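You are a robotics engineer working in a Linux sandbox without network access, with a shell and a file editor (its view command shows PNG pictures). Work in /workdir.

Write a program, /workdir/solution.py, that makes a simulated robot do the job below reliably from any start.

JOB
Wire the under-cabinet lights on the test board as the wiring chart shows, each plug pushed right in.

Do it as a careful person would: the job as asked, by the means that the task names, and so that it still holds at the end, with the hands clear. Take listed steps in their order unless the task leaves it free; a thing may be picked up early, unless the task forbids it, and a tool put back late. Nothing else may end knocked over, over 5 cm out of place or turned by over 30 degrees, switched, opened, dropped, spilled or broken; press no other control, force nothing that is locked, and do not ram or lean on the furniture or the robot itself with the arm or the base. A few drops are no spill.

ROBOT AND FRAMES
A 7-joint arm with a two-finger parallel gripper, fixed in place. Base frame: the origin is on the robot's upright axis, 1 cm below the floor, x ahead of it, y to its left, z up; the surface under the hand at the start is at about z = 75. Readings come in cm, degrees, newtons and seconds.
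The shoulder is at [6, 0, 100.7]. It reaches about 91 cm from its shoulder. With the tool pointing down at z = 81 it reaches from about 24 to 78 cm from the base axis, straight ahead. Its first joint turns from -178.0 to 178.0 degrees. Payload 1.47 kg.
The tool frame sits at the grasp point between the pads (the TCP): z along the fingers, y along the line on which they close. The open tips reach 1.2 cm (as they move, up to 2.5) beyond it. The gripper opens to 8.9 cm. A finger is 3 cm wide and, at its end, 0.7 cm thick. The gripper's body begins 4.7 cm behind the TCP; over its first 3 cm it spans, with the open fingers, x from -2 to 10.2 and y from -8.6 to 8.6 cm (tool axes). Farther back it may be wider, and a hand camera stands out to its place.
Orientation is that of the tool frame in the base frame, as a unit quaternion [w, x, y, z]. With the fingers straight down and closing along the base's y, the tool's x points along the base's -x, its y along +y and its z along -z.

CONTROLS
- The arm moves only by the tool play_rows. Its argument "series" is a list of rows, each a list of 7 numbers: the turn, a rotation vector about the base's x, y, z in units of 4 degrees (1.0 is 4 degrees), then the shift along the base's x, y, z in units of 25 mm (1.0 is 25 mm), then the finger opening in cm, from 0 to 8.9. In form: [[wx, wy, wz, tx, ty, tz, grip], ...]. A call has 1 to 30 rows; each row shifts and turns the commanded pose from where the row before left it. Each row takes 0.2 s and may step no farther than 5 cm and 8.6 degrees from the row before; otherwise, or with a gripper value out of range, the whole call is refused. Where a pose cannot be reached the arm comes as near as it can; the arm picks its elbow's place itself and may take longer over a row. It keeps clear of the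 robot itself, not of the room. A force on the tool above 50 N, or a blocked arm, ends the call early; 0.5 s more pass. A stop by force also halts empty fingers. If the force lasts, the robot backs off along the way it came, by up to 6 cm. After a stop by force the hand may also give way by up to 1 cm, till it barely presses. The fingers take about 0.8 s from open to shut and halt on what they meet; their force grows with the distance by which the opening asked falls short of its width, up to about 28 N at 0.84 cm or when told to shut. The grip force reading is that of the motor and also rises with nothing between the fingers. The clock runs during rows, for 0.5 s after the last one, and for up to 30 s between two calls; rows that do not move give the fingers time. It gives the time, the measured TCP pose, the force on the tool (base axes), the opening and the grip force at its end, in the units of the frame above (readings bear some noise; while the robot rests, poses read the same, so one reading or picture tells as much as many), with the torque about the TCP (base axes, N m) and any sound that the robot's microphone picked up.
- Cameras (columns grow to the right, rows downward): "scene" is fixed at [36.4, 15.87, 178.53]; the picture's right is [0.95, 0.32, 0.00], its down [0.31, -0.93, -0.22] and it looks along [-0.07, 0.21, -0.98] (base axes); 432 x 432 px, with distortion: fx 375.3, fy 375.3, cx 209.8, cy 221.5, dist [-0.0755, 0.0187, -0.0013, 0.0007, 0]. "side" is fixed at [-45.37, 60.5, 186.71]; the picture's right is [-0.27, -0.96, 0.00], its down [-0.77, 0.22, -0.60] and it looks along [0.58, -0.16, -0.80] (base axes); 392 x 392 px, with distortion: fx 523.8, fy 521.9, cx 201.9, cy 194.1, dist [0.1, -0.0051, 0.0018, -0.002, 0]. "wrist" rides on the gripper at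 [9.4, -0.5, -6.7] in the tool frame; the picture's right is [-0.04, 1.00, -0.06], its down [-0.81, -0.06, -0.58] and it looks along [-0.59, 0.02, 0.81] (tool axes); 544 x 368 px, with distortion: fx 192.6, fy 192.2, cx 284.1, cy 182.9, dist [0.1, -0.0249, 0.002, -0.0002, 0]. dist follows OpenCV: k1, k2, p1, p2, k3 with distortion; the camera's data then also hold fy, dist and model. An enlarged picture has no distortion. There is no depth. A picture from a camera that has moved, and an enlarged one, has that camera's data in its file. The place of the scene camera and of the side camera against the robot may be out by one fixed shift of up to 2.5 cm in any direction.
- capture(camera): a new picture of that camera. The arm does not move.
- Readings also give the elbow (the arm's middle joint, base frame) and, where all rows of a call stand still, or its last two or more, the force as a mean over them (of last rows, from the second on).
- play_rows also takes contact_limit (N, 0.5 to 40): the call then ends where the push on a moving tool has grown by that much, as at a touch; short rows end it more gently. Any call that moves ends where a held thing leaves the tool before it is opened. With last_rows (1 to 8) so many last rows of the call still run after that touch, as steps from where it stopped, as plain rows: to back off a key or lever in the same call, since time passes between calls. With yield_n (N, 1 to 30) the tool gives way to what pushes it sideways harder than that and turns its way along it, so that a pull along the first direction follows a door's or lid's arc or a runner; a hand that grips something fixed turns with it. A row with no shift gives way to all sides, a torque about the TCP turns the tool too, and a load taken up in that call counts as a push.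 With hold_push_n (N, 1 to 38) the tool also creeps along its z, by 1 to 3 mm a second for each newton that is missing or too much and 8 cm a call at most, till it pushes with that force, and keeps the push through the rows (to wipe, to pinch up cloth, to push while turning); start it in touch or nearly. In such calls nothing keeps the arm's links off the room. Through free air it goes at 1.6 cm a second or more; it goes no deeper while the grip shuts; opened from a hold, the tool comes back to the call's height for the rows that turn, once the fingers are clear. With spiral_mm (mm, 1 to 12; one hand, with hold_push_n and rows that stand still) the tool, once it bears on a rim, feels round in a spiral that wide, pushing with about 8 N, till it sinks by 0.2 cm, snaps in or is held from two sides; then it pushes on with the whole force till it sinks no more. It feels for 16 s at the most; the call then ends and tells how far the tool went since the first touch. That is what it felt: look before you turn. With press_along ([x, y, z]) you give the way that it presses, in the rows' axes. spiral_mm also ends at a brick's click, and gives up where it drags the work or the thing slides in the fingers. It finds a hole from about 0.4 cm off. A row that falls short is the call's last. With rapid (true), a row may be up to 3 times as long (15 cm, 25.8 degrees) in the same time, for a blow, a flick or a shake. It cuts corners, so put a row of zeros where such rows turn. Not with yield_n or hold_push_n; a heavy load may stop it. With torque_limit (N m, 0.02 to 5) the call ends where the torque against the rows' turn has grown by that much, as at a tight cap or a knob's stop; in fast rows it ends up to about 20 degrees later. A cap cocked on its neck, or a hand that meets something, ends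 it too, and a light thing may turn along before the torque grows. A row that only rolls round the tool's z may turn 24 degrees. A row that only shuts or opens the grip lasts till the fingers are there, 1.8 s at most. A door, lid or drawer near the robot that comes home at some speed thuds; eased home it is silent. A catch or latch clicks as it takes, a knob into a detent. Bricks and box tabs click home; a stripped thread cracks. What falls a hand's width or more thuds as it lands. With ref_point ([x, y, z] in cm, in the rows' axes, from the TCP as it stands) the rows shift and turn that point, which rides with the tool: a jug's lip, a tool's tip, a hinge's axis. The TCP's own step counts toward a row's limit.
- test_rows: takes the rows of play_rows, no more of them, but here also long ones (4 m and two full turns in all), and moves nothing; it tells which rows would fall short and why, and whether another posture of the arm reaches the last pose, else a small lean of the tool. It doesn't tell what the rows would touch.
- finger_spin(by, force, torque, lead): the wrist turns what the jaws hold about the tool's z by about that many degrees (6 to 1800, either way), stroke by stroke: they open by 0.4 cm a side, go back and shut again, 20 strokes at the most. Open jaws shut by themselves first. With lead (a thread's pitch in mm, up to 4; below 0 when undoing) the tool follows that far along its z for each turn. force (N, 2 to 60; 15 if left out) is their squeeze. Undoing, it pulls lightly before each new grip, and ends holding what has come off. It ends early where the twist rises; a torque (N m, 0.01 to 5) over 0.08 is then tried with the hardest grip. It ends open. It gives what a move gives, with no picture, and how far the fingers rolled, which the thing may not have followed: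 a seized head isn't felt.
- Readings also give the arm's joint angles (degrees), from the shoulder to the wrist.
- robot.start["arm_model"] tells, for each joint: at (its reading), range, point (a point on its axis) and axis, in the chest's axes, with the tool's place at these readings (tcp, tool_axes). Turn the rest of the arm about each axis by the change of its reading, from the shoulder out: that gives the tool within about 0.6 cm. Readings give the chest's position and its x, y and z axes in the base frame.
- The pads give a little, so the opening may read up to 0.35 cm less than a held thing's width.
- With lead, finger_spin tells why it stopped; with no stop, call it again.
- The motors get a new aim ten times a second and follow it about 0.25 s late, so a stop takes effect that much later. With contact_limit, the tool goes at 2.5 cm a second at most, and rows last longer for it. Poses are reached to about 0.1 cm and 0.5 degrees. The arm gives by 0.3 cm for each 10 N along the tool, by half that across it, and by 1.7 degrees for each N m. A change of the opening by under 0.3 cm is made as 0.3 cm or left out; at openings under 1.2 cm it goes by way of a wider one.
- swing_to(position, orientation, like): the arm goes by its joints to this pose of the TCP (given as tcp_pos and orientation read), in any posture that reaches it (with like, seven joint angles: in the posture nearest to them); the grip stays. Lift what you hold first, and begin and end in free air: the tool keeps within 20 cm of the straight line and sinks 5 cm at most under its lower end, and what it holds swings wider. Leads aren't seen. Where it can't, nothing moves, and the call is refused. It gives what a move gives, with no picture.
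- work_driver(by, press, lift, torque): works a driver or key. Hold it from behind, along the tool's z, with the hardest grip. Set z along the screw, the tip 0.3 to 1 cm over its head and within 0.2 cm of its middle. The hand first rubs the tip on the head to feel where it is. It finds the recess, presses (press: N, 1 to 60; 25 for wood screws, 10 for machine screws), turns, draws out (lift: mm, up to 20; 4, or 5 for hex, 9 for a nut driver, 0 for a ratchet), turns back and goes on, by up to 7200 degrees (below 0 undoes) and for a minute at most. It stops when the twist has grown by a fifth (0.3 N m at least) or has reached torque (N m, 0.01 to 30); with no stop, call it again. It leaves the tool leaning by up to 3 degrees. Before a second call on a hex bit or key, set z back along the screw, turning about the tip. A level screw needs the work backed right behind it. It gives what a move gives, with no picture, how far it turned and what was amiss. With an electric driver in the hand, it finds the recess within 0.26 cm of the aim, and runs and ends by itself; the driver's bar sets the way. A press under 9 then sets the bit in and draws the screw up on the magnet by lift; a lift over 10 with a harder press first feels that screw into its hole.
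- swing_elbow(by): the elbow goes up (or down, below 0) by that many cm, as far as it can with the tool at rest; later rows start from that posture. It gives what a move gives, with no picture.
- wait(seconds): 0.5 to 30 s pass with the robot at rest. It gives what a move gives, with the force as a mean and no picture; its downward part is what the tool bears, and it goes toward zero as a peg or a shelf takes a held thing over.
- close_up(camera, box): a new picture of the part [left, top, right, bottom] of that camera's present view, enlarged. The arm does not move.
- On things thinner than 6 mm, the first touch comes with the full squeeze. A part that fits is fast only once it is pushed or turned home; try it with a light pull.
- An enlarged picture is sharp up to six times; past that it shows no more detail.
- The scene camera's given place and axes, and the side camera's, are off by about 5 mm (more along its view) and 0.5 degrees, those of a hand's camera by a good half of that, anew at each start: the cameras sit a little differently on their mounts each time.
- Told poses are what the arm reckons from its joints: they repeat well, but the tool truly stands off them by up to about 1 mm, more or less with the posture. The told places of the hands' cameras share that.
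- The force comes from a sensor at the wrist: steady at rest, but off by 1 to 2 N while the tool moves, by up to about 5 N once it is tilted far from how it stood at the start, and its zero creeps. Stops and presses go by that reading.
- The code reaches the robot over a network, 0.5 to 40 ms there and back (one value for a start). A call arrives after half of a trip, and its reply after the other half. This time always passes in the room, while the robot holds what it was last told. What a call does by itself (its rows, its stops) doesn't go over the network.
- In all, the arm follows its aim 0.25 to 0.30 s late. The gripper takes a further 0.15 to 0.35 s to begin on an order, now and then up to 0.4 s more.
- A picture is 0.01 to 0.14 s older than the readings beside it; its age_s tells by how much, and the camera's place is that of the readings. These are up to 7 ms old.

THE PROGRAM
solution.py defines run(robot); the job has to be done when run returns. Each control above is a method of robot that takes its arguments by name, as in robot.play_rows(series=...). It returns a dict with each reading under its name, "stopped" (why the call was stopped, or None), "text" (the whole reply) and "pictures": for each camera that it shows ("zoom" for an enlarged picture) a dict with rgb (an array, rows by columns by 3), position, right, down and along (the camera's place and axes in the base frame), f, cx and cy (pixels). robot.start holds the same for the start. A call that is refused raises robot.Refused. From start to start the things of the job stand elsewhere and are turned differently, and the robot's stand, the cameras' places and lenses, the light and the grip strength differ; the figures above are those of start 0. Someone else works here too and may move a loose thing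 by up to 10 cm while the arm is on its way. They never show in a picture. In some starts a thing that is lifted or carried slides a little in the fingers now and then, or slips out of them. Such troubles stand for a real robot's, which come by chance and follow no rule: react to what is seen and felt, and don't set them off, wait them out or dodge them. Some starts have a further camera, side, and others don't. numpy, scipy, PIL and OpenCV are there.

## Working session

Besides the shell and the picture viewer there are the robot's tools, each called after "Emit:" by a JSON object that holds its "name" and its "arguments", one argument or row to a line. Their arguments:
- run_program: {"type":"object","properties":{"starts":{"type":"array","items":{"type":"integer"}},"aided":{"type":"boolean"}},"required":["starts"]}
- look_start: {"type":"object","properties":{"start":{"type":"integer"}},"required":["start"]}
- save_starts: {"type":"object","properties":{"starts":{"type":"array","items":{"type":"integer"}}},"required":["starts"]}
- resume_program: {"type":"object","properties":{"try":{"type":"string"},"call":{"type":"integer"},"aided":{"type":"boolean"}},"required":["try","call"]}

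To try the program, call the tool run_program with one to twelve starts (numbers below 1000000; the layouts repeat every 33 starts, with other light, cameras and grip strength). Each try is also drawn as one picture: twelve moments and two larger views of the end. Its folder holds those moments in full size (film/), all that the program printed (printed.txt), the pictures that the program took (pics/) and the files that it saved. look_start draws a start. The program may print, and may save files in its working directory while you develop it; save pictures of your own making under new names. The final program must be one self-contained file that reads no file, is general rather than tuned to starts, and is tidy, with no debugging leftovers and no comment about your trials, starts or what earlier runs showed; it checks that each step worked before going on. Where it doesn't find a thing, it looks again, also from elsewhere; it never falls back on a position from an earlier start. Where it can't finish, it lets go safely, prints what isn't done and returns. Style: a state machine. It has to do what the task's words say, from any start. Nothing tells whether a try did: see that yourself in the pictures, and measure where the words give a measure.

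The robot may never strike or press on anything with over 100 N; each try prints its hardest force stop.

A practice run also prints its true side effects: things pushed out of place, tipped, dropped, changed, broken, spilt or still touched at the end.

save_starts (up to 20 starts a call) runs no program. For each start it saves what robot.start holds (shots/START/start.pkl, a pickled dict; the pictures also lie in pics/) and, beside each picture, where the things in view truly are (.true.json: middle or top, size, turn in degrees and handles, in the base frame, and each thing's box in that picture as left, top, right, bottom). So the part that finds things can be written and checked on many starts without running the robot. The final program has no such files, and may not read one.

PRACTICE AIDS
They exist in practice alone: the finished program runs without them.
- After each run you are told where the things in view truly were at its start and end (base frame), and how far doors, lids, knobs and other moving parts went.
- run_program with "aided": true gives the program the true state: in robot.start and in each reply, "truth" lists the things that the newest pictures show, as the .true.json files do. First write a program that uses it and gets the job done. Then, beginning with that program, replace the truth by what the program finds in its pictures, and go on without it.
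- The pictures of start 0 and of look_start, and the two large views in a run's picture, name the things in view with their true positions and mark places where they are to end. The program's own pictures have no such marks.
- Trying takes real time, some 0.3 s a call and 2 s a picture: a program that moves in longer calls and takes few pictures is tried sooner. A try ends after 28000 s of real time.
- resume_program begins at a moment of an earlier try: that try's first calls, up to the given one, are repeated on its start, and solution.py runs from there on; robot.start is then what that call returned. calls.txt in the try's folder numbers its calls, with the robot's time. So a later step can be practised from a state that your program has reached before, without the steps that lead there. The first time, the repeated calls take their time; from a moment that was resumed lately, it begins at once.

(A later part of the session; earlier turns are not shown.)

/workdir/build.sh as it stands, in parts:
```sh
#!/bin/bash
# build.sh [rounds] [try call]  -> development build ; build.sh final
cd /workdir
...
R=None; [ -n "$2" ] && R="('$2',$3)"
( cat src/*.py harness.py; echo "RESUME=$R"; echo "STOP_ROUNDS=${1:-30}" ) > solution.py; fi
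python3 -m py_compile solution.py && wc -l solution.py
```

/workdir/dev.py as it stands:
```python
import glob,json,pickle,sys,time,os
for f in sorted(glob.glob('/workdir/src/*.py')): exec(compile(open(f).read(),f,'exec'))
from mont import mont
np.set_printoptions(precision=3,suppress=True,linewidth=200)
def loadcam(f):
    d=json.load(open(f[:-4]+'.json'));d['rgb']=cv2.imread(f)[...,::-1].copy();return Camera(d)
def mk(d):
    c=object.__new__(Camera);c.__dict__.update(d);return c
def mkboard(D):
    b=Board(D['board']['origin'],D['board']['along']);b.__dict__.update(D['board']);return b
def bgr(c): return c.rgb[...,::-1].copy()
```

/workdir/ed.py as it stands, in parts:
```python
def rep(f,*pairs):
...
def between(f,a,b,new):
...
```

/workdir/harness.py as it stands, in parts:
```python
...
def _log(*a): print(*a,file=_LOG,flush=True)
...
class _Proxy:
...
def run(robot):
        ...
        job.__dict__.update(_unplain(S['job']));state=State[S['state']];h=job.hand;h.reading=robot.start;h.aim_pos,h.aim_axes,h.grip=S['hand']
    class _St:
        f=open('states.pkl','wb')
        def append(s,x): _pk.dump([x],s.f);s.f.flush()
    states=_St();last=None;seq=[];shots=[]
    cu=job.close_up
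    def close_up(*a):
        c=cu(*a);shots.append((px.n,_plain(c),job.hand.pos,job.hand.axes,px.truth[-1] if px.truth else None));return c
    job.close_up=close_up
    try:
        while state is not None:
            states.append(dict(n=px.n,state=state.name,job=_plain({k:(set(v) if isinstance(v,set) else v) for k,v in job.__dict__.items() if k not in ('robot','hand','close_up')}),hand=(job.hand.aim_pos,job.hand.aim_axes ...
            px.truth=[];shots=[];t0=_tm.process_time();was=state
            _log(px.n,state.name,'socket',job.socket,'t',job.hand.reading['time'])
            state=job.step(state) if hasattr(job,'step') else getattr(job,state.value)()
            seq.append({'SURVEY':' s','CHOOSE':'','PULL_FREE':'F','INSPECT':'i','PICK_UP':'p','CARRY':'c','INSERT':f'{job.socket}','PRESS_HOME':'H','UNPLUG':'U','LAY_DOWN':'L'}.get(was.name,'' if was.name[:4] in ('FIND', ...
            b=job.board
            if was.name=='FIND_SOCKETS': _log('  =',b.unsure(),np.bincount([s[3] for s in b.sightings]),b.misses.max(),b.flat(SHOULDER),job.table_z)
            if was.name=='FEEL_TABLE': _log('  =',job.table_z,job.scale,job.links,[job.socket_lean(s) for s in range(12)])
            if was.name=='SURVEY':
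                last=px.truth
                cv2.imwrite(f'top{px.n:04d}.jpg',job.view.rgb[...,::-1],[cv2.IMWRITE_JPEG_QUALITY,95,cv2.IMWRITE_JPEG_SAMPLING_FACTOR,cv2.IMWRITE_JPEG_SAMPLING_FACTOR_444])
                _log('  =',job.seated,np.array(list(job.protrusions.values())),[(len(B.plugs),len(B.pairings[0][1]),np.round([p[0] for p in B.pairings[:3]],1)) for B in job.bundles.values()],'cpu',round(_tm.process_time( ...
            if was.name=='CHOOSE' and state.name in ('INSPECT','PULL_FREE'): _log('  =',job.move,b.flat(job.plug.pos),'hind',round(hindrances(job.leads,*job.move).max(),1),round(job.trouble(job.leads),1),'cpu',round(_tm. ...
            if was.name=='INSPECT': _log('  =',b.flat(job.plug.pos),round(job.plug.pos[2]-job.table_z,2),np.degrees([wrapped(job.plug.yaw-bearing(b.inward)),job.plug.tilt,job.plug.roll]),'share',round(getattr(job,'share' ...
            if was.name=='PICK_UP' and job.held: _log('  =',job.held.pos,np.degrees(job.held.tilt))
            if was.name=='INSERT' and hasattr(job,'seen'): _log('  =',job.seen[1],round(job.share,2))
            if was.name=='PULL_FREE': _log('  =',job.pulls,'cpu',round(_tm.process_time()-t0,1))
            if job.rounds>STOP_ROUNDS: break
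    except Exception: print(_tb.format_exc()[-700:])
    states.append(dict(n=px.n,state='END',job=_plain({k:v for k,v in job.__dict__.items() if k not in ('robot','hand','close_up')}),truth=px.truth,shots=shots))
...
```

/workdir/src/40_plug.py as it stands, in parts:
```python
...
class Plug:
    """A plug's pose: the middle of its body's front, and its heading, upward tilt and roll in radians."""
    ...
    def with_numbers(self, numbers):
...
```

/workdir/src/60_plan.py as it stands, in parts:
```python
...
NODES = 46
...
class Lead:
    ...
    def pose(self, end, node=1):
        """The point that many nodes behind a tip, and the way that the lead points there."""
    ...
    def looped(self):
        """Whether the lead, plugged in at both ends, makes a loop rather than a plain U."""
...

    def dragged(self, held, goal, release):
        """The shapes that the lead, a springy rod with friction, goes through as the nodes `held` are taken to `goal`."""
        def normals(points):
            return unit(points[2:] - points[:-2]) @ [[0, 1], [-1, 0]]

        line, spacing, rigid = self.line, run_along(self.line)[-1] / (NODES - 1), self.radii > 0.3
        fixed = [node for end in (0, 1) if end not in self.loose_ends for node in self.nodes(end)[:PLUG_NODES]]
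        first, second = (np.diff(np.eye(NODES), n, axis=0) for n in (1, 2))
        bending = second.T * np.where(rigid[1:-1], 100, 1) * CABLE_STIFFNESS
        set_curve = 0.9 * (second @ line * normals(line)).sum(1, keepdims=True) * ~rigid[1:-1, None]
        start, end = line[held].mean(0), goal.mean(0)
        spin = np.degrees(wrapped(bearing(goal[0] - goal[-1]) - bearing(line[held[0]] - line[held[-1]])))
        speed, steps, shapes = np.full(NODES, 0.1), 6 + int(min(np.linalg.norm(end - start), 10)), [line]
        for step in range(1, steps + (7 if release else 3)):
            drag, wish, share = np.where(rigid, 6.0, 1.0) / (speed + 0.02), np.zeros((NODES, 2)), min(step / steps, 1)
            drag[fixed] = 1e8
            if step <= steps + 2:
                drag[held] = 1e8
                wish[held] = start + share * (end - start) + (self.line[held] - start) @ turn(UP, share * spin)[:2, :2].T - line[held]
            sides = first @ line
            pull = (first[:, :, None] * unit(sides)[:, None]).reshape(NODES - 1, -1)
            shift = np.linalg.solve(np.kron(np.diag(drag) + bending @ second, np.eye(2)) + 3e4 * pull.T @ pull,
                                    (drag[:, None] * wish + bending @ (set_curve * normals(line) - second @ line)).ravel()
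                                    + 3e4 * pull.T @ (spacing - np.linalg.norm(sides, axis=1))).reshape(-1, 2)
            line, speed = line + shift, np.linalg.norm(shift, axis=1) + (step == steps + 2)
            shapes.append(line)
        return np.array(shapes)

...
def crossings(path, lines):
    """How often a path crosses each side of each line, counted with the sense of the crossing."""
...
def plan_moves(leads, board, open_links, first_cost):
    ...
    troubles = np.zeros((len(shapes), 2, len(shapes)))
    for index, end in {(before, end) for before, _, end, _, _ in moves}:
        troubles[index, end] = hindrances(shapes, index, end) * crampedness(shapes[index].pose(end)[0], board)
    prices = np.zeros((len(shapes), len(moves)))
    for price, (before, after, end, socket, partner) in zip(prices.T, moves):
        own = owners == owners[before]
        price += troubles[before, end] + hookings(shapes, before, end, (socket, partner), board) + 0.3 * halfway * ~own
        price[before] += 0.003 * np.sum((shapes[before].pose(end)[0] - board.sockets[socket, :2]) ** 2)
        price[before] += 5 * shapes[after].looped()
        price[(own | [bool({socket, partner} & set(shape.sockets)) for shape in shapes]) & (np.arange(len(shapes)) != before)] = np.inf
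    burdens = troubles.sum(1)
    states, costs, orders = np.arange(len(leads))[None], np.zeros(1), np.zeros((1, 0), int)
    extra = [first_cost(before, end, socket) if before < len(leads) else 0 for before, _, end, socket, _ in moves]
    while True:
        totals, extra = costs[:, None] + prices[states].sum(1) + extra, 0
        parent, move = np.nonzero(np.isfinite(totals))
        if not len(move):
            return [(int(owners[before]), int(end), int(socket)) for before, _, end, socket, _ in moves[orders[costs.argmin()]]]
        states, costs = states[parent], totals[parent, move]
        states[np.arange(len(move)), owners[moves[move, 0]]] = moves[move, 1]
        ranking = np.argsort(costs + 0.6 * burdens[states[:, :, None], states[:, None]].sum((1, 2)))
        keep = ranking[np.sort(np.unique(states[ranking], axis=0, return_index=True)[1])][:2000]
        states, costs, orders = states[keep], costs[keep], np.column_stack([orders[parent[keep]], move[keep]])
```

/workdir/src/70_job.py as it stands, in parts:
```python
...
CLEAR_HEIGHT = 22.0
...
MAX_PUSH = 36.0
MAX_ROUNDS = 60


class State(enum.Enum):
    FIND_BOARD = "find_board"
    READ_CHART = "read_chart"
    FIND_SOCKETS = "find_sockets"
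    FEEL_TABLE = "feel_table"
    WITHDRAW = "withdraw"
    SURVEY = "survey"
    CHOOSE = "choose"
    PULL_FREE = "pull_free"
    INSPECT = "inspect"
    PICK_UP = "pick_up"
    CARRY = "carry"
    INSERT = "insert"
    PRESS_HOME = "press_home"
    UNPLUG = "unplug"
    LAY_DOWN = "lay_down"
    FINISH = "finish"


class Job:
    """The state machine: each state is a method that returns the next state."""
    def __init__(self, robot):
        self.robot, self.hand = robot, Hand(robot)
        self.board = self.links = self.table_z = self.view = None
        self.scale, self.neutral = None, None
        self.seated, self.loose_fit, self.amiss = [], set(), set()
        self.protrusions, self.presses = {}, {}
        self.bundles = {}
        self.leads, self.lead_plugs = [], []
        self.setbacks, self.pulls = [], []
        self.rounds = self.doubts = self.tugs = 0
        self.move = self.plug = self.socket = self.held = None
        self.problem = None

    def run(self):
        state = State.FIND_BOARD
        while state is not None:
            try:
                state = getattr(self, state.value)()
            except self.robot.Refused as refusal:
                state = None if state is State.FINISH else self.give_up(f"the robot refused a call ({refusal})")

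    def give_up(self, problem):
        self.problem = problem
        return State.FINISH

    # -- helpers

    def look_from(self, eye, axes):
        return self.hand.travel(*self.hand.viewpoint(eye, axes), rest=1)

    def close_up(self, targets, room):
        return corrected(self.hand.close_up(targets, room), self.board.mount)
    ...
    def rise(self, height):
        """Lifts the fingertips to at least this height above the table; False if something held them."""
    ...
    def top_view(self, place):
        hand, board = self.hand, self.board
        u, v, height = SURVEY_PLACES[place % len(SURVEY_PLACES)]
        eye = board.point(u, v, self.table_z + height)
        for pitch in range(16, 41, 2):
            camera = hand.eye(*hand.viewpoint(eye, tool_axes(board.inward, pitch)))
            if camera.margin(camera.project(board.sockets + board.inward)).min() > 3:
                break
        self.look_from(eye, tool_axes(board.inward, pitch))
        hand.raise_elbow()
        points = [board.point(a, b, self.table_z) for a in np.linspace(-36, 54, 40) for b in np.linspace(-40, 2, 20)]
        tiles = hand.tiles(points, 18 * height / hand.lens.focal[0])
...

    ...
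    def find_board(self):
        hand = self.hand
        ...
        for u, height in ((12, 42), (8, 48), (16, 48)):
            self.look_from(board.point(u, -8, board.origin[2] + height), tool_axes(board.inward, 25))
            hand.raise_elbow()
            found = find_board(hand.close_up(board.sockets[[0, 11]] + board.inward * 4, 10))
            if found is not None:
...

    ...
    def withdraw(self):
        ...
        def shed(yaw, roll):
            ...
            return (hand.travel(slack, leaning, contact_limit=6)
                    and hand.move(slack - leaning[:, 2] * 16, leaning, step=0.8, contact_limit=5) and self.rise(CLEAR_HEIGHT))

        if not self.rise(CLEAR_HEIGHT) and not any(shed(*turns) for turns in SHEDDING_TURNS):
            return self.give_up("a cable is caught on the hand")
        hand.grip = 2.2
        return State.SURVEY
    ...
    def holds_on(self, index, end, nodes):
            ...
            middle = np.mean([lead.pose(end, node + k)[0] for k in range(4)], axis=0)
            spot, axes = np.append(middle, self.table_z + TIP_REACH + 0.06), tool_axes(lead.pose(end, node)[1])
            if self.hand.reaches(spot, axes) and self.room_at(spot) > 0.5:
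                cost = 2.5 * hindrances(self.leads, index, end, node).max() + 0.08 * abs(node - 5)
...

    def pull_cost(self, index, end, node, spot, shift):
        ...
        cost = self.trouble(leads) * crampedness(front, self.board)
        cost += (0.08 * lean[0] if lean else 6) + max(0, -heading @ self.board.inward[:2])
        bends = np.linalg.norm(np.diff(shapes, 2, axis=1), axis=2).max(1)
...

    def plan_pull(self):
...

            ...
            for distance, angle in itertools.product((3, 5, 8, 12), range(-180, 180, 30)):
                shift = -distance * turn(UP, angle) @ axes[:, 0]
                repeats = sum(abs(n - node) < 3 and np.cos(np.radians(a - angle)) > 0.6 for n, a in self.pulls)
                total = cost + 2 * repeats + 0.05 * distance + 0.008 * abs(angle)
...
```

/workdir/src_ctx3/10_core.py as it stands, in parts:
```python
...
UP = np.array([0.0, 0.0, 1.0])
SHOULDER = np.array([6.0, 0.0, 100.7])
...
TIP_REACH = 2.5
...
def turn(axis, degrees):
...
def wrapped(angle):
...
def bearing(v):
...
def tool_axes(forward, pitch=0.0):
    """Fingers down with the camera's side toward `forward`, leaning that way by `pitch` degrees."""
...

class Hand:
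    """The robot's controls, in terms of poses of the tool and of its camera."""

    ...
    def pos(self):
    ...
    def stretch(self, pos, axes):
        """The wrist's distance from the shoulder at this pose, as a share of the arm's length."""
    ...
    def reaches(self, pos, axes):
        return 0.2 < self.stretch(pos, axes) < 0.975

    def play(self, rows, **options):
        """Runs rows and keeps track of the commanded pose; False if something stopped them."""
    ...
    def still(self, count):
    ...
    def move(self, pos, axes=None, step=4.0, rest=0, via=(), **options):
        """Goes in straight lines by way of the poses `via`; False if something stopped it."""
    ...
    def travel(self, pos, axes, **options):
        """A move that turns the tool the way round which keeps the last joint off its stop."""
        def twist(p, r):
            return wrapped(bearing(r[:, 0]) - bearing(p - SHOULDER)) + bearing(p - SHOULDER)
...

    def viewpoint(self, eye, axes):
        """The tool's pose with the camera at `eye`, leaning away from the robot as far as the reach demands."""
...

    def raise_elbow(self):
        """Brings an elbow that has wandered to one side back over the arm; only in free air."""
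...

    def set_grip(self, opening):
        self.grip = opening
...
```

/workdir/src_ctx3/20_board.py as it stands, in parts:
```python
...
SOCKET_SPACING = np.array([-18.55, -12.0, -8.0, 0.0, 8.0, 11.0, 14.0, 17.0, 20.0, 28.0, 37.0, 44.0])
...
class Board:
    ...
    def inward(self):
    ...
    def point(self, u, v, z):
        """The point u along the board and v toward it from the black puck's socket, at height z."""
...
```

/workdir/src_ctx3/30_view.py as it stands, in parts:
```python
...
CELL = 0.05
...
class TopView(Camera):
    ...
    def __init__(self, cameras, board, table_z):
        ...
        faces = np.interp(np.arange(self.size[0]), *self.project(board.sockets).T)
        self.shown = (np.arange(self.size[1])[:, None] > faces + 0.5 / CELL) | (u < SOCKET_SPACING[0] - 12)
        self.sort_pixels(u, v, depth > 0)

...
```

```bash
cd /workdir && grep -c swing_to runs/02[012]_*/calls.txt | tr '\n' ' '; echo; grep -c swing_elbow runs/02[012]_*/calls.txt | tr '\n' ' '; grep swing runs/022_start6[15]/calls.txt | cut -c1-250 | head; cat ed.py; python3 seq.py 022; cat src/25_chart.py
```

```text
runs/020_start12/calls.txt:5 runs/020_start14/calls.txt:5 runs/020_start16/calls.txt:4 runs/020_start17/calls.txt:8 runs/020_start18/calls.txt:8 runs/020_start19/calls.txt:5 runs/020_start20/calls.txt:4 runs/021_start54/calls.txt:9 runs/021_start55/calls.txt:6 runs/021_start56/calls.txt:6 runs/021_start57/calls.txt:6 runs/021_start58/calls.txt:8 runs/021_start59/calls.txt:4 runs/021_start60/calls.txt:4 runs/022_start165/calls.txt:6 runs/022_start61/calls.txt:5 runs/022_start62/calls.txt:10 runs/022_start63/calls.txt:4 runs/022_start64/calls.txt:1 runs/022_start65/calls.txt:5 runs/022_start67/calls.txt:4 
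runs/020_start12/calls.txt:0 runs/020_start14/calls.txt:0 runs/020_start16/calls.txt:0 runs/020_start17/calls.txt:0 runs/020_start18/calls.txt:0 runs/020_start19/calls.txt:0 runs/020_start20/calls.txt:0 runs/021_start54/calls.txt:0 runs/021_start55/calls.txt:0 runs/021_start56/calls.txt:0 runs/021_start57/calls.txt:0 runs/021_start58/calls.txt:0 runs/021_start59/calls.txt:0 runs/021_start60/calls.txt:0 runs/022_start165/calls.txt:0 runs/022_start61/calls.txt:0 runs/022_start62/calls.txt:0 runs/022_start63/calls.txt:0 runs/022_start64/calls.txt:0 runs/022_start65/calls.txt:0 runs/022_start67/calls.txt:0 runs/022_start61/calls.txt:276 328.7 s swing_to
runs/022_start61/calls.txt:404 478.1 s swing_to
runs/022_start61/calls.txt:448 530.1 s swing_to
runs/022_start61/calls.txt:577 692.0 s swing_to
runs/022_start61/calls.txt:620 740.1 s swing_to
runs/022_start65/calls.txt:487 598.6 s swing_to
runs/022_start65/calls.txt:505 607.2 s swing_to
runs/022_start65/calls.txt:550 668.5 s swing_to
runs/022_start65/calls.txt:665 809.0 s swing_to
runs/022_start65/calls.txt:752 913.2 s swing_to
def rep(f,*pairs):
    f='/workdir/'+f;s=open(f).read()
    for a,b in zip(pairs[::2],pairs[1::2]):
        assert s.count(a)==1,(s.count(a),a[:70]);s=s.replace(a,b)
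    open(f,'w').write(s)
def between(f,a,b,new):
    f='/workdir/'+f;s=open(f).read();assert s.count(a)==1,(s.count(a),a);i=s.index(a);j=s.index(b,i+1) if b else len(s)
    open(f,'w').write(s[:i]+new+s[j:])
start61  [0]<b0,5><w0,4>7 [1]<b0,5><w0,4>10' [2]<b0,5><w0,4>5 [3]<b0,5><w0,4>9 [4]<b0,5><w0,4>F [5]<b0,5><w0,4>6 [6]<b0,5><w0,4>3 [7]<b0,6><w0,4>2 [8]<w0,4>4 [9]<w0,4>1 [10]<w0,4>0 [11]8 [12]11 [13]  4.2 274 MB [+++++] depth -0.1 -0.0
start62  [0]9 [1]11 [2]<w0,4>5 [3]<w0,1>ip [4]<w0,1>2 [5]<w0,1>0 [6]<w0,1>F [7]<w0,1>10 [8]<w0,2>F [9]<w0,2>1 [10]<w0,2>3 [11]<w0,2> [12]<w0,2>F [13]F [14]F [15]ip [16]6 [17]F [18]4 [19]F [20]F [21]W6<w1,2> [22]<w1,2>7 [23] [24] [25]UL [26]ip [27]F [28]<w2,7>F [29]7 [30]  4.9 292 MB [(-1, 11), ++++] depth 0.0 0.1
start63  [0]<b0,4>11 [1]<b0,4>10 [2]<b0,4>7 [3]<b0,4>8 [4]<b0,4>9 [5]<b0,5>5 [6]<b0,4>6 [7]<b0,4>3 [8]<b0,5>2 [9]4 [10]1 [11]0 [12]  5.0 290 MB [+++++] depth 0.0 0.1
start64  [0]9 [1]5 [2]F [3]6 [4]3 [5]4 [6]2 [7]10 [8] [9]F [10]7 [11]11 [12]8 [13]1 [14]0 [15]  5.5 279 MB [+++++] depth 0.0 0.1
start65  [0]4 [1]2 [2]6 [3]3 [4]9 [5]7 [6]F [7]10 [8]F [9]F [10]L [11] [12]<b0,5>5 [13]<b5,41>11 [14]F [15]8 [16]1 [17]0 [18]  4.6 282 MB [+++++] depth 0.0 0.1
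start67  [0]11' [1]8' [2]10' [3]7 [4]9' [5]5 [6]F [7]6 [8]3' [9]2 [10]4 [11]1 [12]0 [13]  4.3 281 MB [+++++] depth -0.3 -0.2
start165  [0]<w0,3>0 [1]<w0,3>1 [2]<w0,3>9 [3]3 [4]6 [5]F [6]F [7]4 [8]2 [9]5 [10]8 [11]11 [12]7 [13]F [14]10 [15]  5.5 286 MB [+++++] depth -0.1 0.1
# ---------------------------------------------------------------------------------------------- the chart

FEED_LINKS = [(0, 1), (2, 4)]
OUTLETS = [5, 6, 7, 8]
LIGHTS = {3: 3.9, 9: 3.9, 10: 1.8, 11: 1.8}  # socket: how far behind it the light's label lies
CHART_FOOT, CHART_SLOPE = 9.0, np.radians(55)


def flattened(camera, corner, right, down, size, cell):
    """The picture of a rectangle in space, as seen square on."""
    grid = np.dstack(np.meshgrid(*[np.arange(0, side, cell) for side in size]))
    return sample(camera.rgb, camera.project(corner + grid @ np.array([right, down])), outside=0).astype(np.float32)


def letters(image, stroke):
    """Dark marks on a lighter ground: their boxes (left, top, width, height) and their shapes at a common size."""
    light = cv2.GaussianBlur(image[..., :2].mean(2), (0, 0), 1) + 4
    ink = light < 0.68 * cv2.morphologyEx(light, cv2.MORPH_CLOSE, disc(stroke))
    count, labels, stats, _ = cv2.connectedComponentsWithStats(np.uint8(ink), connectivity=4)
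    shapes = []
    for label in range(1, count):
        left, top, width, height, _ = stats[label]
        shape = cv2.resize(np.float32(labels[top:top + height, left:left + width] == label), (24, 24), interpolation=cv2.INTER_AREA)
        shape = cv2.GaussianBlur(shape, (0, 0), 1.5).ravel()
        shapes.append((shape - shape.mean()) / (24 * shape.std() + 1e-6))
    return stats[1:, :4], np.array(shapes)


def label_place(board, socket):
    return board.sockets[socket] + board.inward * LIGHTS[socket] + UP * 1.2


def read_label(camera, board, socket):
    """The shape of the letter on a light, or None."""
    cell = 0.03
    corner = label_place(board, socket) + 3 * (board.inward - board.along)
    boxes, shapes = letters(flattened(camera, corner, board.along, -board.inward, (6, 6), cell), 0.25 / cell)
    fitting = (abs(boxes[:, 2:] * cell - 1.1) < 0.45).all(1) & (abs((boxes[:, :2] + boxes[:, 2:] / 2) * cell - 3) < 1.6).all(1)
    return shapes[fitting][0] if fitting.sum() == 1 else None


def chart_place(board, u, up_the_sheet):
    foot = board.point(u, CHART_FOOT, board.origin[2] - SOCKET_HEIGHT)
    return foot + up_the_sheet * (board.inward * np.cos(CHART_SLOPE) + UP * np.sin(CHART_SLOPE))


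def read_chart(camera, board, labels):
    """For each outlet of the splitter the socket of its light, from the letters that end the chart's last rows."""
    cell, corner = 0.05, chart_place(board, 6, 24)
    image = flattened(camera, corner, board.along, chart_place(board, 6, 23) - corner, (32, 24), cell)
    boxes, shapes = letters(image, 0.5 / cell)
    boxes = boxes * cell
    tall = (abs(boxes[:, 3] - 2.5) < 0.7) & (boxes[:, 2] > 0.7) & (boxes[:, 2] < 12)
    boxes, shapes = boxes[tall], shapes[tall]
    levels, rights = boxes[:, 1] + boxes[:, 3] / 2, boxes[:, 0] + boxes[:, 2]
    gaps = np.where(abs(levels[:, None] - levels) < 0.7, boxes[:, 0] - rights[:, None], np.inf)
    followed = (gaps > -0.5) & (gaps < 2.2)
    row_ends = np.flatnonzero(followed.any(0) & ~followed.any(1) & (boxes[:, 2] < 3))
    likeness = shapes[row_ends] @ np.array(labels).T if len(row_ends) else np.zeros((0, 4))
    rows = [i for i in np.argsort(levels[row_ends]) if likeness[i].max() > 0.6][-4:]
    if len(rows) < 4 or np.ptp(np.diff(levels[row_ends[rows]])) > 1.0 or len(set(likeness[rows].argmax(1))) < 4:
        return None
    return [list(LIGHTS)[i] for i in likeness[rows].argmax(1)]
```

```bash
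cd /workdir && rm -rf src_ctx4 && cp -r src src_ctx4 && cat > e6.py <<'E'
from ed import *
rep('src/10_core.py',
'''class Hand:
    """The robot's''','''def twist(pos, axes):
    """How far the camera's side of the tool is turned from pointing away from the robot; the last joint undoes that."""
    return wrapped(bearing(axes[:, 0]) - bearing(pos - SHOULDER))


class Hand:
    """The robot's''',
"return 0.2 < self.stretch(pos, axes) < 0.975","return 0.2 < self.stretch(pos, axes) < 0.975 and abs(twist(pos, axes)) < np.radians(150)")
between('src/10_core.py','        def twist(p, r):','    def viewpoint','''        rough = (twist(pos, axes) + np.radians(self.reading["joint angles"][6])
                 + wrapped(bearing(pos - SHOULDER) - bearing(self.aim_pos - SHOULDER)))
        spin = np.degrees(rough + wrapped(bearing(axes[:, 0]) - bearing(self.aim_axes[:, 0]) - rough))
        via = [(self.aim_pos + share * (pos - self.aim_pos), turn(UP, share * spin) @ self.aim_axes) for share in (1 / 3, 2 / 3)]
        return self.move(pos, axes, via=via if abs(spin) > 140 else (), **options)

''')
between('src/10_core.py','    def raise_elbow','    def set_grip','''    def take_post(self, pos, axes):
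        """Goes through free air to a pose, and brings an elbow that has wandered aside back over the arm."""
        if self.travel(pos, axes, rest=1) and abs(self.reading["joint angles"][2]) < 12:
            return
        posture = [np.degrees(bearing(pos - SHOULDER)), 0, 0, 100, 0, 70, -np.degrees(twist(pos, axes))]
        try:
            self.reading = self.robot.swing_to(position=pos.tolist(), like=list(map(float, posture)),
                                               orientation=np.roll(Rotation.from_matrix(axes).as_quat(), 1).tolist())
        except self.robot.Refused:
            self.reading = self.robot.swing_elbow(by=30)
        self.aim_pos, self.aim_axes = self.pos, self.axes
        self.travel(pos, axes, rest=1)

''')
rep('src/70_job.py',
'''        self.look_from(eye, tool_axes(board.inward, pitch))
        hand.raise_elbow()
''','''        hand.take_post(*hand.viewpoint(eye, tool_axes(board.inward, pitch)))
''',
'''            self.look_from(board.point(u, -8, board.origin[2] + height), tool_axes(board.inward, 25))
            hand.raise_elbow()
''','''            hand.take_post(*hand.viewpoint(board.point(u, -8, board.origin[2] + height), tool_axes(board.inward, 25)))
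''',
'''            spot, axes = np.append(middle, self.table_z + TIP_REACH + 0.06), tool_axes(lead.pose(end, node)[1])
''','''            spot, heading = np.append(middle, self.table_z + TIP_REACH + 0.06), lead.pose(end, node)[1]
            axes = tool_axes(heading if abs(twist(spot, tool_axes(heading))) < 2 else -heading)
''',
'''                shift = -distance * turn(UP, angle) @ axes[:, 0]
''','''                shift = -distance * turn(UP, angle)[:, :2] @ self.leads[index].pose(end, node)[1]
''',
"+ max(0, -heading @ self.board.inward[:2])","+ 2.5 * max(0, -heading @ self.board.inward[:2]) + 1.5 * leads[index].crossed()")
rep('src/30_view.py',
'''        self.shown = (np.arange(self.size[1])[:, None] > faces + 0.5 / CELL) | (u < SOCKET_SPACING[0] - 12)
''','''        self.shown = np.arange(self.size[1])[:, None] > faces + 0.5 / CELL
''')
rep('src/60_plan.py',
'''    def dragged(self''','''    def crossed(self):
        """Whether the lead runs over itself."""
        pairs = cKDTree(self.line).query_pairs(0.75)
        return any(crossings(self.line[a:a + 3], self.line[None, a + 5:]).any() for a in {max(a - 1, 0) for a, b in pairs if b > a + 6})

    def dragged(self''',
"5 * shapes[after].looped()","5 * shapes[after].looped() + 1.5 * shapes[after].crossed()",
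"costs[:, None] + prices[states].sum(1) + extra, 0","costs[:, None] + (1 + 0.04 * orders.shape[1]) * prices[states].sum(1) + extra, 0")
rep('rv.py'," | (u < SOCKET_SPACING[0] - 12)","")
E
python3 t21.py 022_start6{1,2,3,4,5,7} 022_start165 021_start5{4,5} ; python3 e6.py; python3 t21.py 022_start6{1,2,3,4,5,7} 022_start165 021_start5{4,5}
```

```text
022_start61 3.8  e7 e10 d5 d9 c6(h4.6) c3 b2 b4 f8 f11 a1 a0
022_start62 3.3  f9 c11 c8 e10(h2.5) f5(h0.9) e7 d6 a4(h2.5) a2 d3 b0 b1
022_start63 3.1  a1 a0(h1.6) c11 c8 d10(h2.2) d7 e9 e5 f6 f3 b2 b4(h3.2)
022_start64 3.2  e9 e5 a4 a2 f10 f7 b1 b0 c6 c3 d11 d8
022_start65 3.4  a4 a2 d6 d3 b1 b0 f7 c9 c5 f10 e8 e11
022_start67 3.2  c11 c8 d10(h1.0) d7 f9 f5 e6 e3 b2 b4 a1 a0
022_start165 3.2  b0 b1 e11 d7(h1.2) c3 c6 f5 f9 d10 e8 a4 a2
021_start54 3.1  d6 d3 f5 e8 e11 f9 c10 c7 a2 a4 b1(h2.2) b0
021_start55 3.2  a2 a4 d3 c5 d6 e10 e7 c9 f8(h2.0) f11 b1 b0
022_start61 4.5  e7 e10 d5 d9 c6(h4.6) c3 f8 f11 b2 b4 a1 a0
022_start62 3.6  e9(h2.5) f10 c11 c8 e5 f7(h0.7)(k2.5) d6 a4(h2.5) a2 d3 b0 b1
022_start63 3.4  c11 c8 d10(h2.2) d7 e9 e5 f6 f3 a4 a2(h6.0) b0 b1
022_start64 4.0  e9 e5 f10 f7 a4 a2 d11 d8 b1 b0 c6 c3
022_start65 4.0  a4 a2 d3 d6 f7 c9 c5 f10 e8 e11 b1 b0
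022_start67 3.4  c11 c8 d10(h1.0) d7 f9 f5 e6 e3 b2 b4 a1 a0
022_start165 3.7  e11 d7(h1.2) c3 c6 f5 f9 d10 a4 e8 a2 b0 b1
021_start54 3.2  d6 d3 a2 a4 b1(h2.2) b0 f5 e8 e11 f9 c10 c7
021_start55 3.3  a2 a4 d3 c5 d6 e10 e7 c9 f8(h2.0) f11 b1 b0
```

View /workdir/v/a.png

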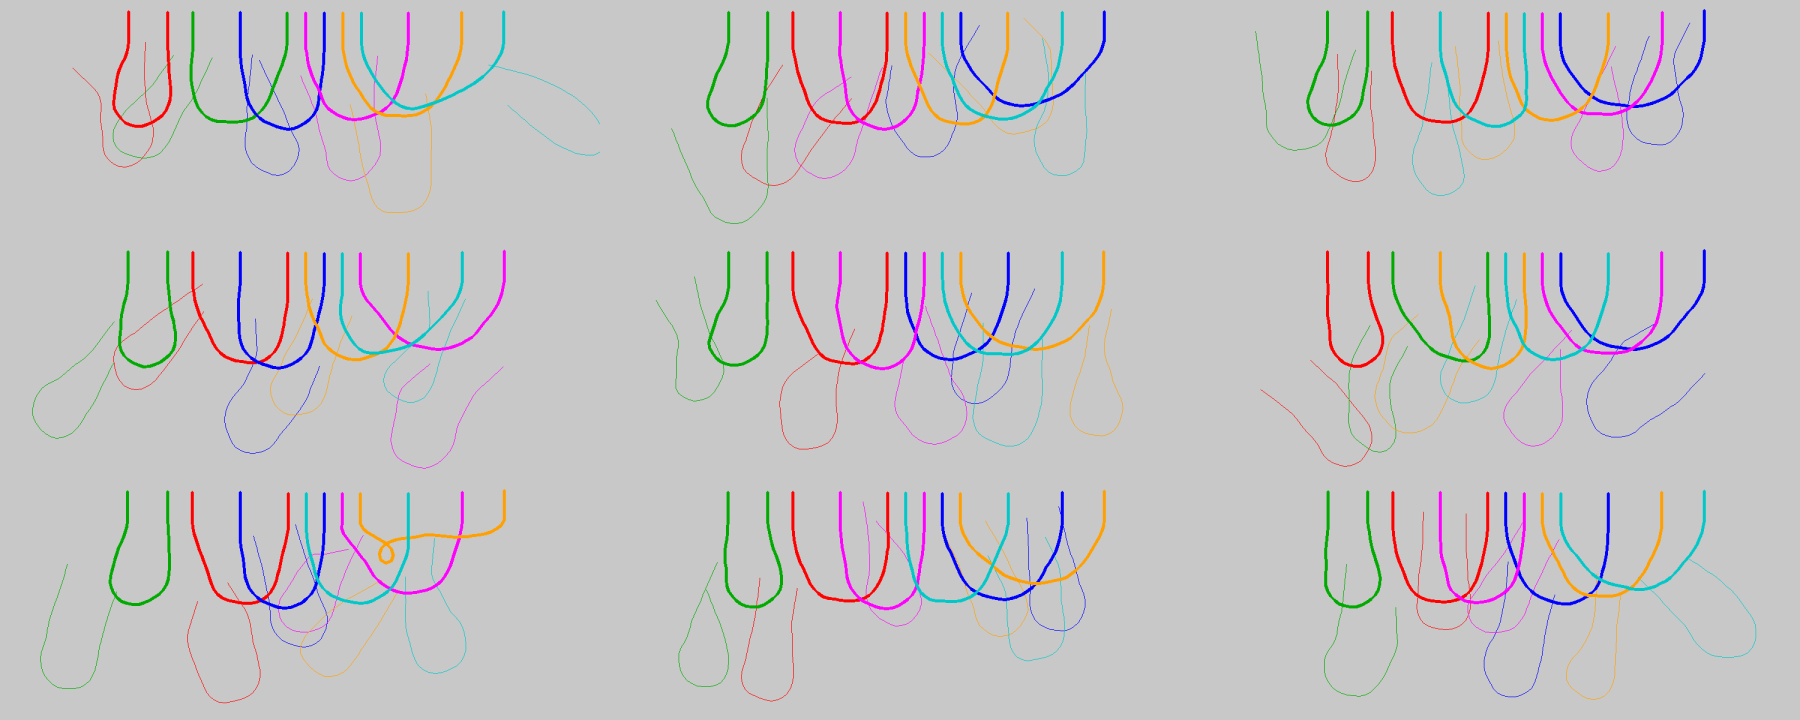

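```bash
cd /workdir && cat > e7.py <<'E'
from ed import *
between('src/60_plan.py','        """Whether the lead runs over itself."""','    def dragged','''        """Whether one half of the lead runs over the other."""
        return bool(crossings(self.line[:NODES // 2], self.line[None, NODES // 2:]).any())

''')
rep('src/60_plan.py',"1.5 * shapes[after].crossed()","shapes[after].crossed()")
rep('src/70_job.py',"1.5 * leads[index].crossed()","leads[index].crossed()",
"self.rounds = self.doubts = self.tugs = 0","self.rounds = self.doubts = self.tugs = self.faults = 0")
between('src/70_job.py','        while state is not None:','    def give_up','''        while state is not None:
            state = self.step(state)

    def step(self, state):
        try:
            return getattr(self, state.value)()
        except (self.robot.Refused, ValueError, LookupError, cv2.error) as error:
            print(f"The step {state.value} failed: {error!r}")
            self.faults, self.doubts = self.faults + 1, self.doubts + 1
            if state is State.FINISH:
                return State.REPORT
            if self.faults > MAX_FAULTS or self.scale is None:
                return self.give_up(f"the step {state.value} failed")
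            return State.WITHDRAW if self.held is None else State.LAY_DOWN

''')
rep('src/70_job.py','MAX_ROUNDS = 60\n','MAX_ROUNDS = 60\nMAX_FAULTS = 6\n','    FINISH = "finish"\n','    FINISH = "finish"\n    REPORT = "report"\n',
'''            self.rise(CLEAR_HEIGHT)
        if self.problem:''','''            self.rise(CLEAR_HEIGHT)
        return State.REPORT

    def report(self):
        if self.problem:''')
rep('harness.py','''    job.close_up=close_up
''','''    job.close_up=close_up
    todo=list(FAULTS)
    def inject(state):
        if not todo or todo[0][0]!=state.name or len(job.seated)<todo[0][1]: return
        _,_,kind,arg=todo.pop(0);h=job.hand;_log('FAULT',kind,arg)
        if kind=='weak':
            op=Job.push
            def push(self,seat):
                Job.push=op;inw=self.board.inward
                h.move(h.aim_pos+inw*((seat-h.pos)@inw-arg),step=0.15,contact_limit=3);h.play(h.still(2));return False,0.5,arg
            Job.push=push
        if kind=='drop': h.set_grip(2.0);h.set_grip(0)
        if kind=='slide': job.held=Plug(job.held.colour,job.held.pos+arg[:3],0.0,job.held.tilt+np.radians(arg[3]),scale=job.scale)
        if kind=='moved': job.plug=job.plug.with_numbers(job.plug.numbers+np.append(arg,np.zeros(7-len(arg))))
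''',"            _log(px.n,state.name,'socket'","            inject(state)\n            _log(px.n,state.name,'socket'")
rep('build.sh','echo "RESUME=$R";','echo "RESUME=$R"; echo "FAULTS=${FAULTS:-[]}";')
E
python3 e7.py; FAULTS="[('INSERT',0,'weak',0.2),('INSERT',1,'drop',0),('INSERT',2,'slide',[0.4,0,0,0]),('INSERT',3,'slide',[0,0,0.4,0]),('INSERT',4,'slide',[-0.3,0,0.3,12]),('INSPECT',5,'moved',[3,-2]),('PICK_UP',6,'moved',[0.9,-0.9]),('INSERT',8,'weak',0.35),('INSERT',10,'slide',[0,0,-0.25,-12])]" ./build.sh 40
```

```text
1849 solution.py
```

Emit:
{"name": "run_program", "arguments": {
  "starts": [68,69,70,71],
  "aided": true
}}

```text
start 68: the program ran to its end; ended at 1258 s after 1234 calls; force stops 0; side effects: none; picture: runs/023_start68/film.png
truly, at the start (base frame, cm): black lead middle [11.2, 68.5, 73.3]; black lead plug middle [15.0, 78.1, 73.7], turned -42.0 degrees; black lead plug middle [21.6, 74.4, 73.7], turned -48.0 degrees; black lead middle [15.6, 54.2, 73.5]; black lead plug middle [15.1, 65.6, 73.7], turned -28.0 degrees; black lead plug middle [20.2, 63.3, 73.7], turned 3.0 degrees; white lead middle [22.5, 51.5, 73.3]; white lead plug middle [28.1, 59.8, 73.7], turned -57.0 degrees; white lead plug middle [35.7, 53.8, 73.7], turned -72.0 degrees; white lead middle [36.2, 31.3, 73.3]; white lead plug middle [41.1, 39.7, 73.7], turned -49.0 degrees; white lead plug middle [46.9, 36.3, 73.7], turned -70.0 degrees; white lead middle [34.8, 29.3, 73.5]; white lead plug middle [46.0, 33.5, 73.7], turned -48.0 degrees; white lead plug middle [44.0, 27.3, 73.7], turned -88.0 degrees; white lead middle [50.5, 25.3, 73.3]
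truly, at the end (base frame, cm): black lead middle [29.6, 52.3, 74.9]; black lead plug middle [42.1, 53.2, 76.1], turned 132.0 degrees; black lead plug middle [31.5, 65.0, 76.1], turned 132.0 degrees; black lead middle [19.3, 62.9, 74.5]; black lead plug middle [24.3, 73.0, 76.1], turned -48.0 degrees; black lead plug middle [28.7, 68.1, 76.0], turned -47.0 degrees; white lead middle [33.7, 46.8, 74.5]; white lead plug middle [36.8, 59.1, 76.1], turned -48.0 degrees; white lead plug middle [46.1, 48.6, 76.1], turned -48.0 degrees; white lead middle [48.2, 32.6, 74.5]; white lead plug middle [48.2, 46.4, 76.1], turned -46.0 degrees; white lead plug middle [61.8, 31.8, 76.1], turned -49.0 degrees; white lead middle [42.1, 38.7, 74.6]; white lead plug middle [44.1, 50.9, 76.1], turned -47.0 degrees; white lead plug middle [55.6, 38.3, 76.1], turned -48.0 degrees; white lead middle [51.7, 29.2, 74.5]
All six leads are plugged in as the chart shows.

start 69: the program ran to its end; ended at 1127 s after 1388 calls; force stops 0; side effects: none; picture: runs/023_start69/film.png
truly, at the start (base frame, cm): black lead middle [18.7, 48.8, 75.0]; black lead plug middle [21.5, 59.7, 75.3], turned -30.0 degrees; black lead plug middle [28.3, 54.7, 75.3], turned -44.0 degrees; black lead middle [31.8, 40.9, 75.1]; black lead plug middle [36.1, 49.2, 75.3], turned -63.0 degrees; black lead plug middle [43.8, 45.6, 75.3], turned -58.0 degrees; white lead middle [29.5, 34.5, 75.2]; white lead plug middle [42.2, 37.2, 75.3], turned -106.0 degrees; white lead plug middle [37.1, 34.5, 75.3], turned -66.0 degrees; white lead middle [37.6, 26.2, 75.0]; white lead plug middle [47.7, 33.9, 75.3], turned -80.0 degrees; white lead plug middle [47.4, 22.8, 75.3], turned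 -81.0 degrees; white lead middle [60.6, 13.4, 75.0]; white lead plug middle [64.1, 24.0, 75.3], turned -27.0 degrees; white lead plug middle [70.6, 17.9, 75.3], turned -8.0 degrees; white lead middle [50.6, 3.8, 75.0]
truly, at the end (base frame, cm): black lead middle [26.4, 55.5, 75.7]; black lead plug middle [36.0, 64.0, 77.8], turned -49.0 degrees; black lead plug middle [35.1, 55.9, 75.3], turned -60.0 degrees; black lead middle [40.6, 43.2, 76.5]; black lead plug middle [43.1, 55.8, 77.8], turned -48.0 degrees; black lead plug middle [53.5, 44.0, 77.8], turned -50.0 degrees; white lead middle [43.7, 33.5, 75.3]; white lead plug middle [42.3, 45.4, 75.4], turned -46.0 degrees; white lead plug middle [56.5, 38.9, 75.3], turned -57.0 degrees; white lead middle [53.9, 28.4, 76.3]; white lead plug middle [55.6, 41.7, 77.8], turned -49.0 degrees; white lead plug middle [66.3, 28.5, 77.8], turned -50.0 degrees; white lead middle [58.5, 23.9, 76.1]; white lead plug middle [59.6, 37.1, 77.8], turned -48.0 degrees; white lead plug middle [72.9, 22.3, 77.8], turned -49.0 degrees; white lead middle [62.7, 19.8, 76.5]

start 70: the program ran to its end; ended at 1152 s after 1039 calls; force stops 0; side effects: none; picture: runs/023_start70/film.png
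truly, at the start (base frame, cm): black lead middle [8.2, 55.3, 74.3]; black lead plug middle [3.8, 62.7, 74.6], turned 5.0 degrees; black lead plug middle [10.3, 68.3, 74.6], turned 19.0 degrees; black lead middle [5.3, 34.0, 74.2]; black lead plug middle [7.8, 43.1, 74.7], turned -81.0 degrees; black lead plug middle [16.7, 38.7, 74.8], turned -49.0 degrees; white lead middle [15.5, 38.5, 74.4]; white lead plug middle [22.3, 47.8, 74.6], turned -54.0 degrees; white lead plug middle [26.5, 42.0, 74.6], turned -54.0 degrees; white lead middle [33.4, 30.0, 74.3]; white lead plug middle [32.5, 41.7, 74.6], turned -23.0 degrees; white lead plug middle [41.5, 37.9, 74.6], turned -16.0 degrees; white lead middle [40.5, 24.9, 74.4]; white lead plug middle [45.0, 35.4, 74.6], turned -39.0 degrees; white lead plug middle [46.0, 31.9, 74.6], turned -1.0 degrees; white lead middle [40.9, 4.4, 74.3]
truly, at the end (base frame, cm): black lead middle [9.9, 58.5, 75.4]; black lead plug middle [16.0, 66.8, 77.0], turned -46.0 degrees; black lead plug middle [20.5, 62.3, 77.1], turned -45.0 degrees; black lead middle [22.7, 45.9, 75.6]; black lead plug middle [23.5, 59.2, 77.1], turned -45.0 degrees; black lead plug middle [34.3, 48.1, 77.1], turned -46.0 degrees; white lead middle [26.2, 41.2, 75.5]; white lead plug middle [29.0, 53.6, 77.1], turned -46.0 degrees; white lead plug middle [38.7, 43.6, 77.1], turned -46.0 degrees; white lead middle [35.6, 32.7, 75.6]; white lead plug middle [36.5, 45.8, 77.1], turned -46.0 degrees; white lead plug middle [48.5, 33.6, 77.1], turned -46.0 degrees; white lead middle [40.5, 28.0, 75.5]; white lead plug middle [41.0, 41.3, 77.1], turned -45.0 degrees; white lead plug middle [54.9, 27.2, 77.1], turned -46.0 degrees; white lead middle [44.5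, 24.3, 75.7]
All six leads are plugged in as the chart shows.

start 71: the program ran to its end; ended at 1223 s after 1056 calls; force stops 0; side effects: none; picture: runs/023_start71/film.png
truly, at the start (base frame, cm): black lead middle [17.5, 47.2, 73.9]; black lead plug middle [25.7, 57.7, 74.2], turned -44.0 degrees; black lead plug middle [26.9, 46.9, 74.2], turned -54.0 degrees; black lead middle [18.4, 38.7, 74.0]; black lead plug middle [22.8, 46.8, 74.2], turned -70.0 degrees; black lead plug middle [30.1, 42.7, 74.2], turned -84.0 degrees; white lead middle [33.5, 33.3, 73.8]; white lead plug middle [43.5, 43.4, 74.2], turned -57.0 degrees; white lead plug middle [44.0, 26.9, 74.2], turned -94.0 degrees; white lead middle [45.4, 17.9, 73.9]; white lead plug middle [48.9, 28.4, 74.2], turned -38.0 degrees; white lead plug middle [54.6, 24.0, 74.2], turned -38.0 degrees; white lead middle [41.1, 9.6, 73.9]; white lead plug middle [46.5, 19.5, 74.2], turned -34.0 degrees; white lead plug middle [52.9, 11.7, 74.2], turned -66.0 degrees; white lead middle [54.2, -5.3, 73.8]
truly, at the end (base frame, cm): black lead middle [28.7, 49.3, 75.1]; black lead plug middle [34.8, 58.0, 76.6], turned -50.0 degrees; black lead plug middle [39.1, 52.8, 76.6], turned -49.0 degrees; black lead middle [39.7, 36.5, 75.2]; black lead plug middle [41.8, 49.7, 76.6], turned -50.0 degrees; black lead plug middle [52.0, 37.4, 76.6], turned -51.0 degrees; white lead middle [43.2, 31.6, 75.1]; white lead plug middle [46.9, 43.6, 76.6], turned -50.0 degrees; white lead plug middle [55.8, 32.8, 76.6], turned -50.0 degrees; white lead middle [52.1, 22.2, 75.1]; white lead plug middle [53.9, 35.1, 76.6], turned -49.0 degrees; white lead plug middle [64.9, 22.2, 76.6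], turned -50.0 degrees; white lead middle [56.8, 17.0, 74.9]; white lead plug middle [57.7, 30.6, 76.6], turned -49.0 degrees; white lead plug middle [70.9, 15.5, 76.5], turned -51.0 degrees; white lead middle [60.4, 13.6, 75.2]
All six leads are plugged in as the chart shows.
```

```bash
cd /workdir && python3 seq.py 023; for s in 68 69 70 71; do echo $s; grep -n "FAULT" runs/023_start$s/log.txt | tr '\n' ' '; echo; done
```

```text
start68  [0]7! [1] [2]5 [3]11!L [4]10 [5]7 [6]8'''''' [7]ip [8]6'! [9]H [10]i [11]3 [12]ip [13]F [14]F [15]11 [16]9 [17]2! [18]H [19] [20]4 [21]2 [22]F [23]F [24]1! [25]W6H [26]0 [27]  5.4 289 MB [+++++] depth -0.1 0.1
start69  [0]<b#1> [1]<b#3>7! [2]<b#2><w7,8>H [3]<b#1><w6,8>H [4]<b#2><w6,7> [5]<b#2><w6,7> [6]<b#1><w17,40>H [7]<b#2><w16,39>11!L [8]<b#2><w15,21> [9]<b#2><w15,21> [10]<b#1><w20,44>10 [11]<b#2><w20,21> [12]<b#2><w20,21> [13]<b#2><w21,45>11' [14]<b#2><w20,21> [15]<b#2><w20,21> [16]<b#2><w21,45>F [17]<b#2><w21,45> [18]<b#3><w20,38>7 [19]<b#2><w19,45> [20]<b#2><w18,39>F [21]<b#2><w17,45> [22]<b#2><w16,38>8' [23]<b#1><w15,24> [24]<b#3><w15,22>9'!L [25]<b#2><w14,21> [26]<b21,50><w13,20>2 [27]<b#3><w12,19> [28]<b#3><w12,18>i [29]<b#3><w11,17> [30]<b#3><w11,16>0 [31]<b#3><w10,15> [32]<b#3><w10,15>ip [33]<b#3><w9,14> [34]<b21,52><w9,13>4 [35]<b20,52><w8,12>F [36]<b19,53><w8,12>5 [37]<b18,53><w8,21>i [38]<b17,53><w7,20>6! [39]<b17,53><w7,20> [40]<b16,52><w7,16>  4.3 289 MB [(-1, -1), (-1, 0), +++] depth -7.6 -0.0
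start70  [0]<w0,3>10! [1]<w0,3> [2]<w0,3>9 [3]5!L [4]5 [5]3 [6]6' [7]4''''''''!L [8]4 [9]i [10]2 [11]ip [12]7 [13]11 [14]8! [15] [16]8 [17]1 [18]0''! [19]W6H [20]F [21]10 [22]  4.6 287 MB [+++++] depth 0.0 0.1
start71  [0]2! [1]H [2]H [3]4!L [4]4 [5]7 [6]10 [7]5! [8]H [9]F [10]i [11]9 [12]ip [13]3 [14] [15]i [16]0 [17]1 [18]6! [19] [20]F [21]6 [22]2 [23]11''! [24]H [25]F [26]8 [27]  4.7 295 MB [+++++] depth -0.1 0.0
68
37:FAULT weak 0.2 109:FAULT drop 0 179:FAULT slide [0.4, 0, 0, 0] 216:FAULT slide [0, 0, 0.4, 0] 310:FAULT slide [-0.3, 0, 0.3, 12] 361:FAULT moved [3, -2] 413:FAULT moved [0.9, -0.9] 560:FAULT weak 0.35 732:FAULT slide [0, 0, -0.25, -12] 
69
43:FAULT weak 0.2 141:FAULT drop 0 233:FAULT slide [0.4, 0, 0, 0] 380:FAULT slide [0, 0, 0.4, 0] 430:FAULT slide [-0.3, 0, 0.3, 12] 509:FAULT moved [3, -2] 569:FAULT moved [0.9, -0.9] 709:FAULT weak 0.35 
70
39:FAULT weak 0.2 112:FAULT drop 0 180:FAULT slide [0.4, 0, 0, 0] 218:FAULT slide [0, 0, 0.4, 0] 263:FAULT slide [-0.3, 0, 0.3, 12] 373:FAULT moved [3, -2] 428:FAULT moved [0.9, -0.9] 537:FAULT weak 0.35 649:FAULT slide [0, 0, -0.25, -12] 
71
38:FAULT weak 0.2 119:FAULT drop 0 189:FAULT slide [0.4, 0, 0, 0] 227:FAULT slide [0, 0, 0.4, 0] 266:FAULT slide [-0.3, 0, 0.3, 12] 331:FAULT moved [3, -2] 383:FAULT moved [0.9, -0.9] 546:FAULT weak 0.35 675:FAULT slide [0, 0, -0.25, -12] 
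```

```bash
cd /workdir && python3 rv.py 023_start69 0,2,6,7,26,40
```

```text
(no output)
```

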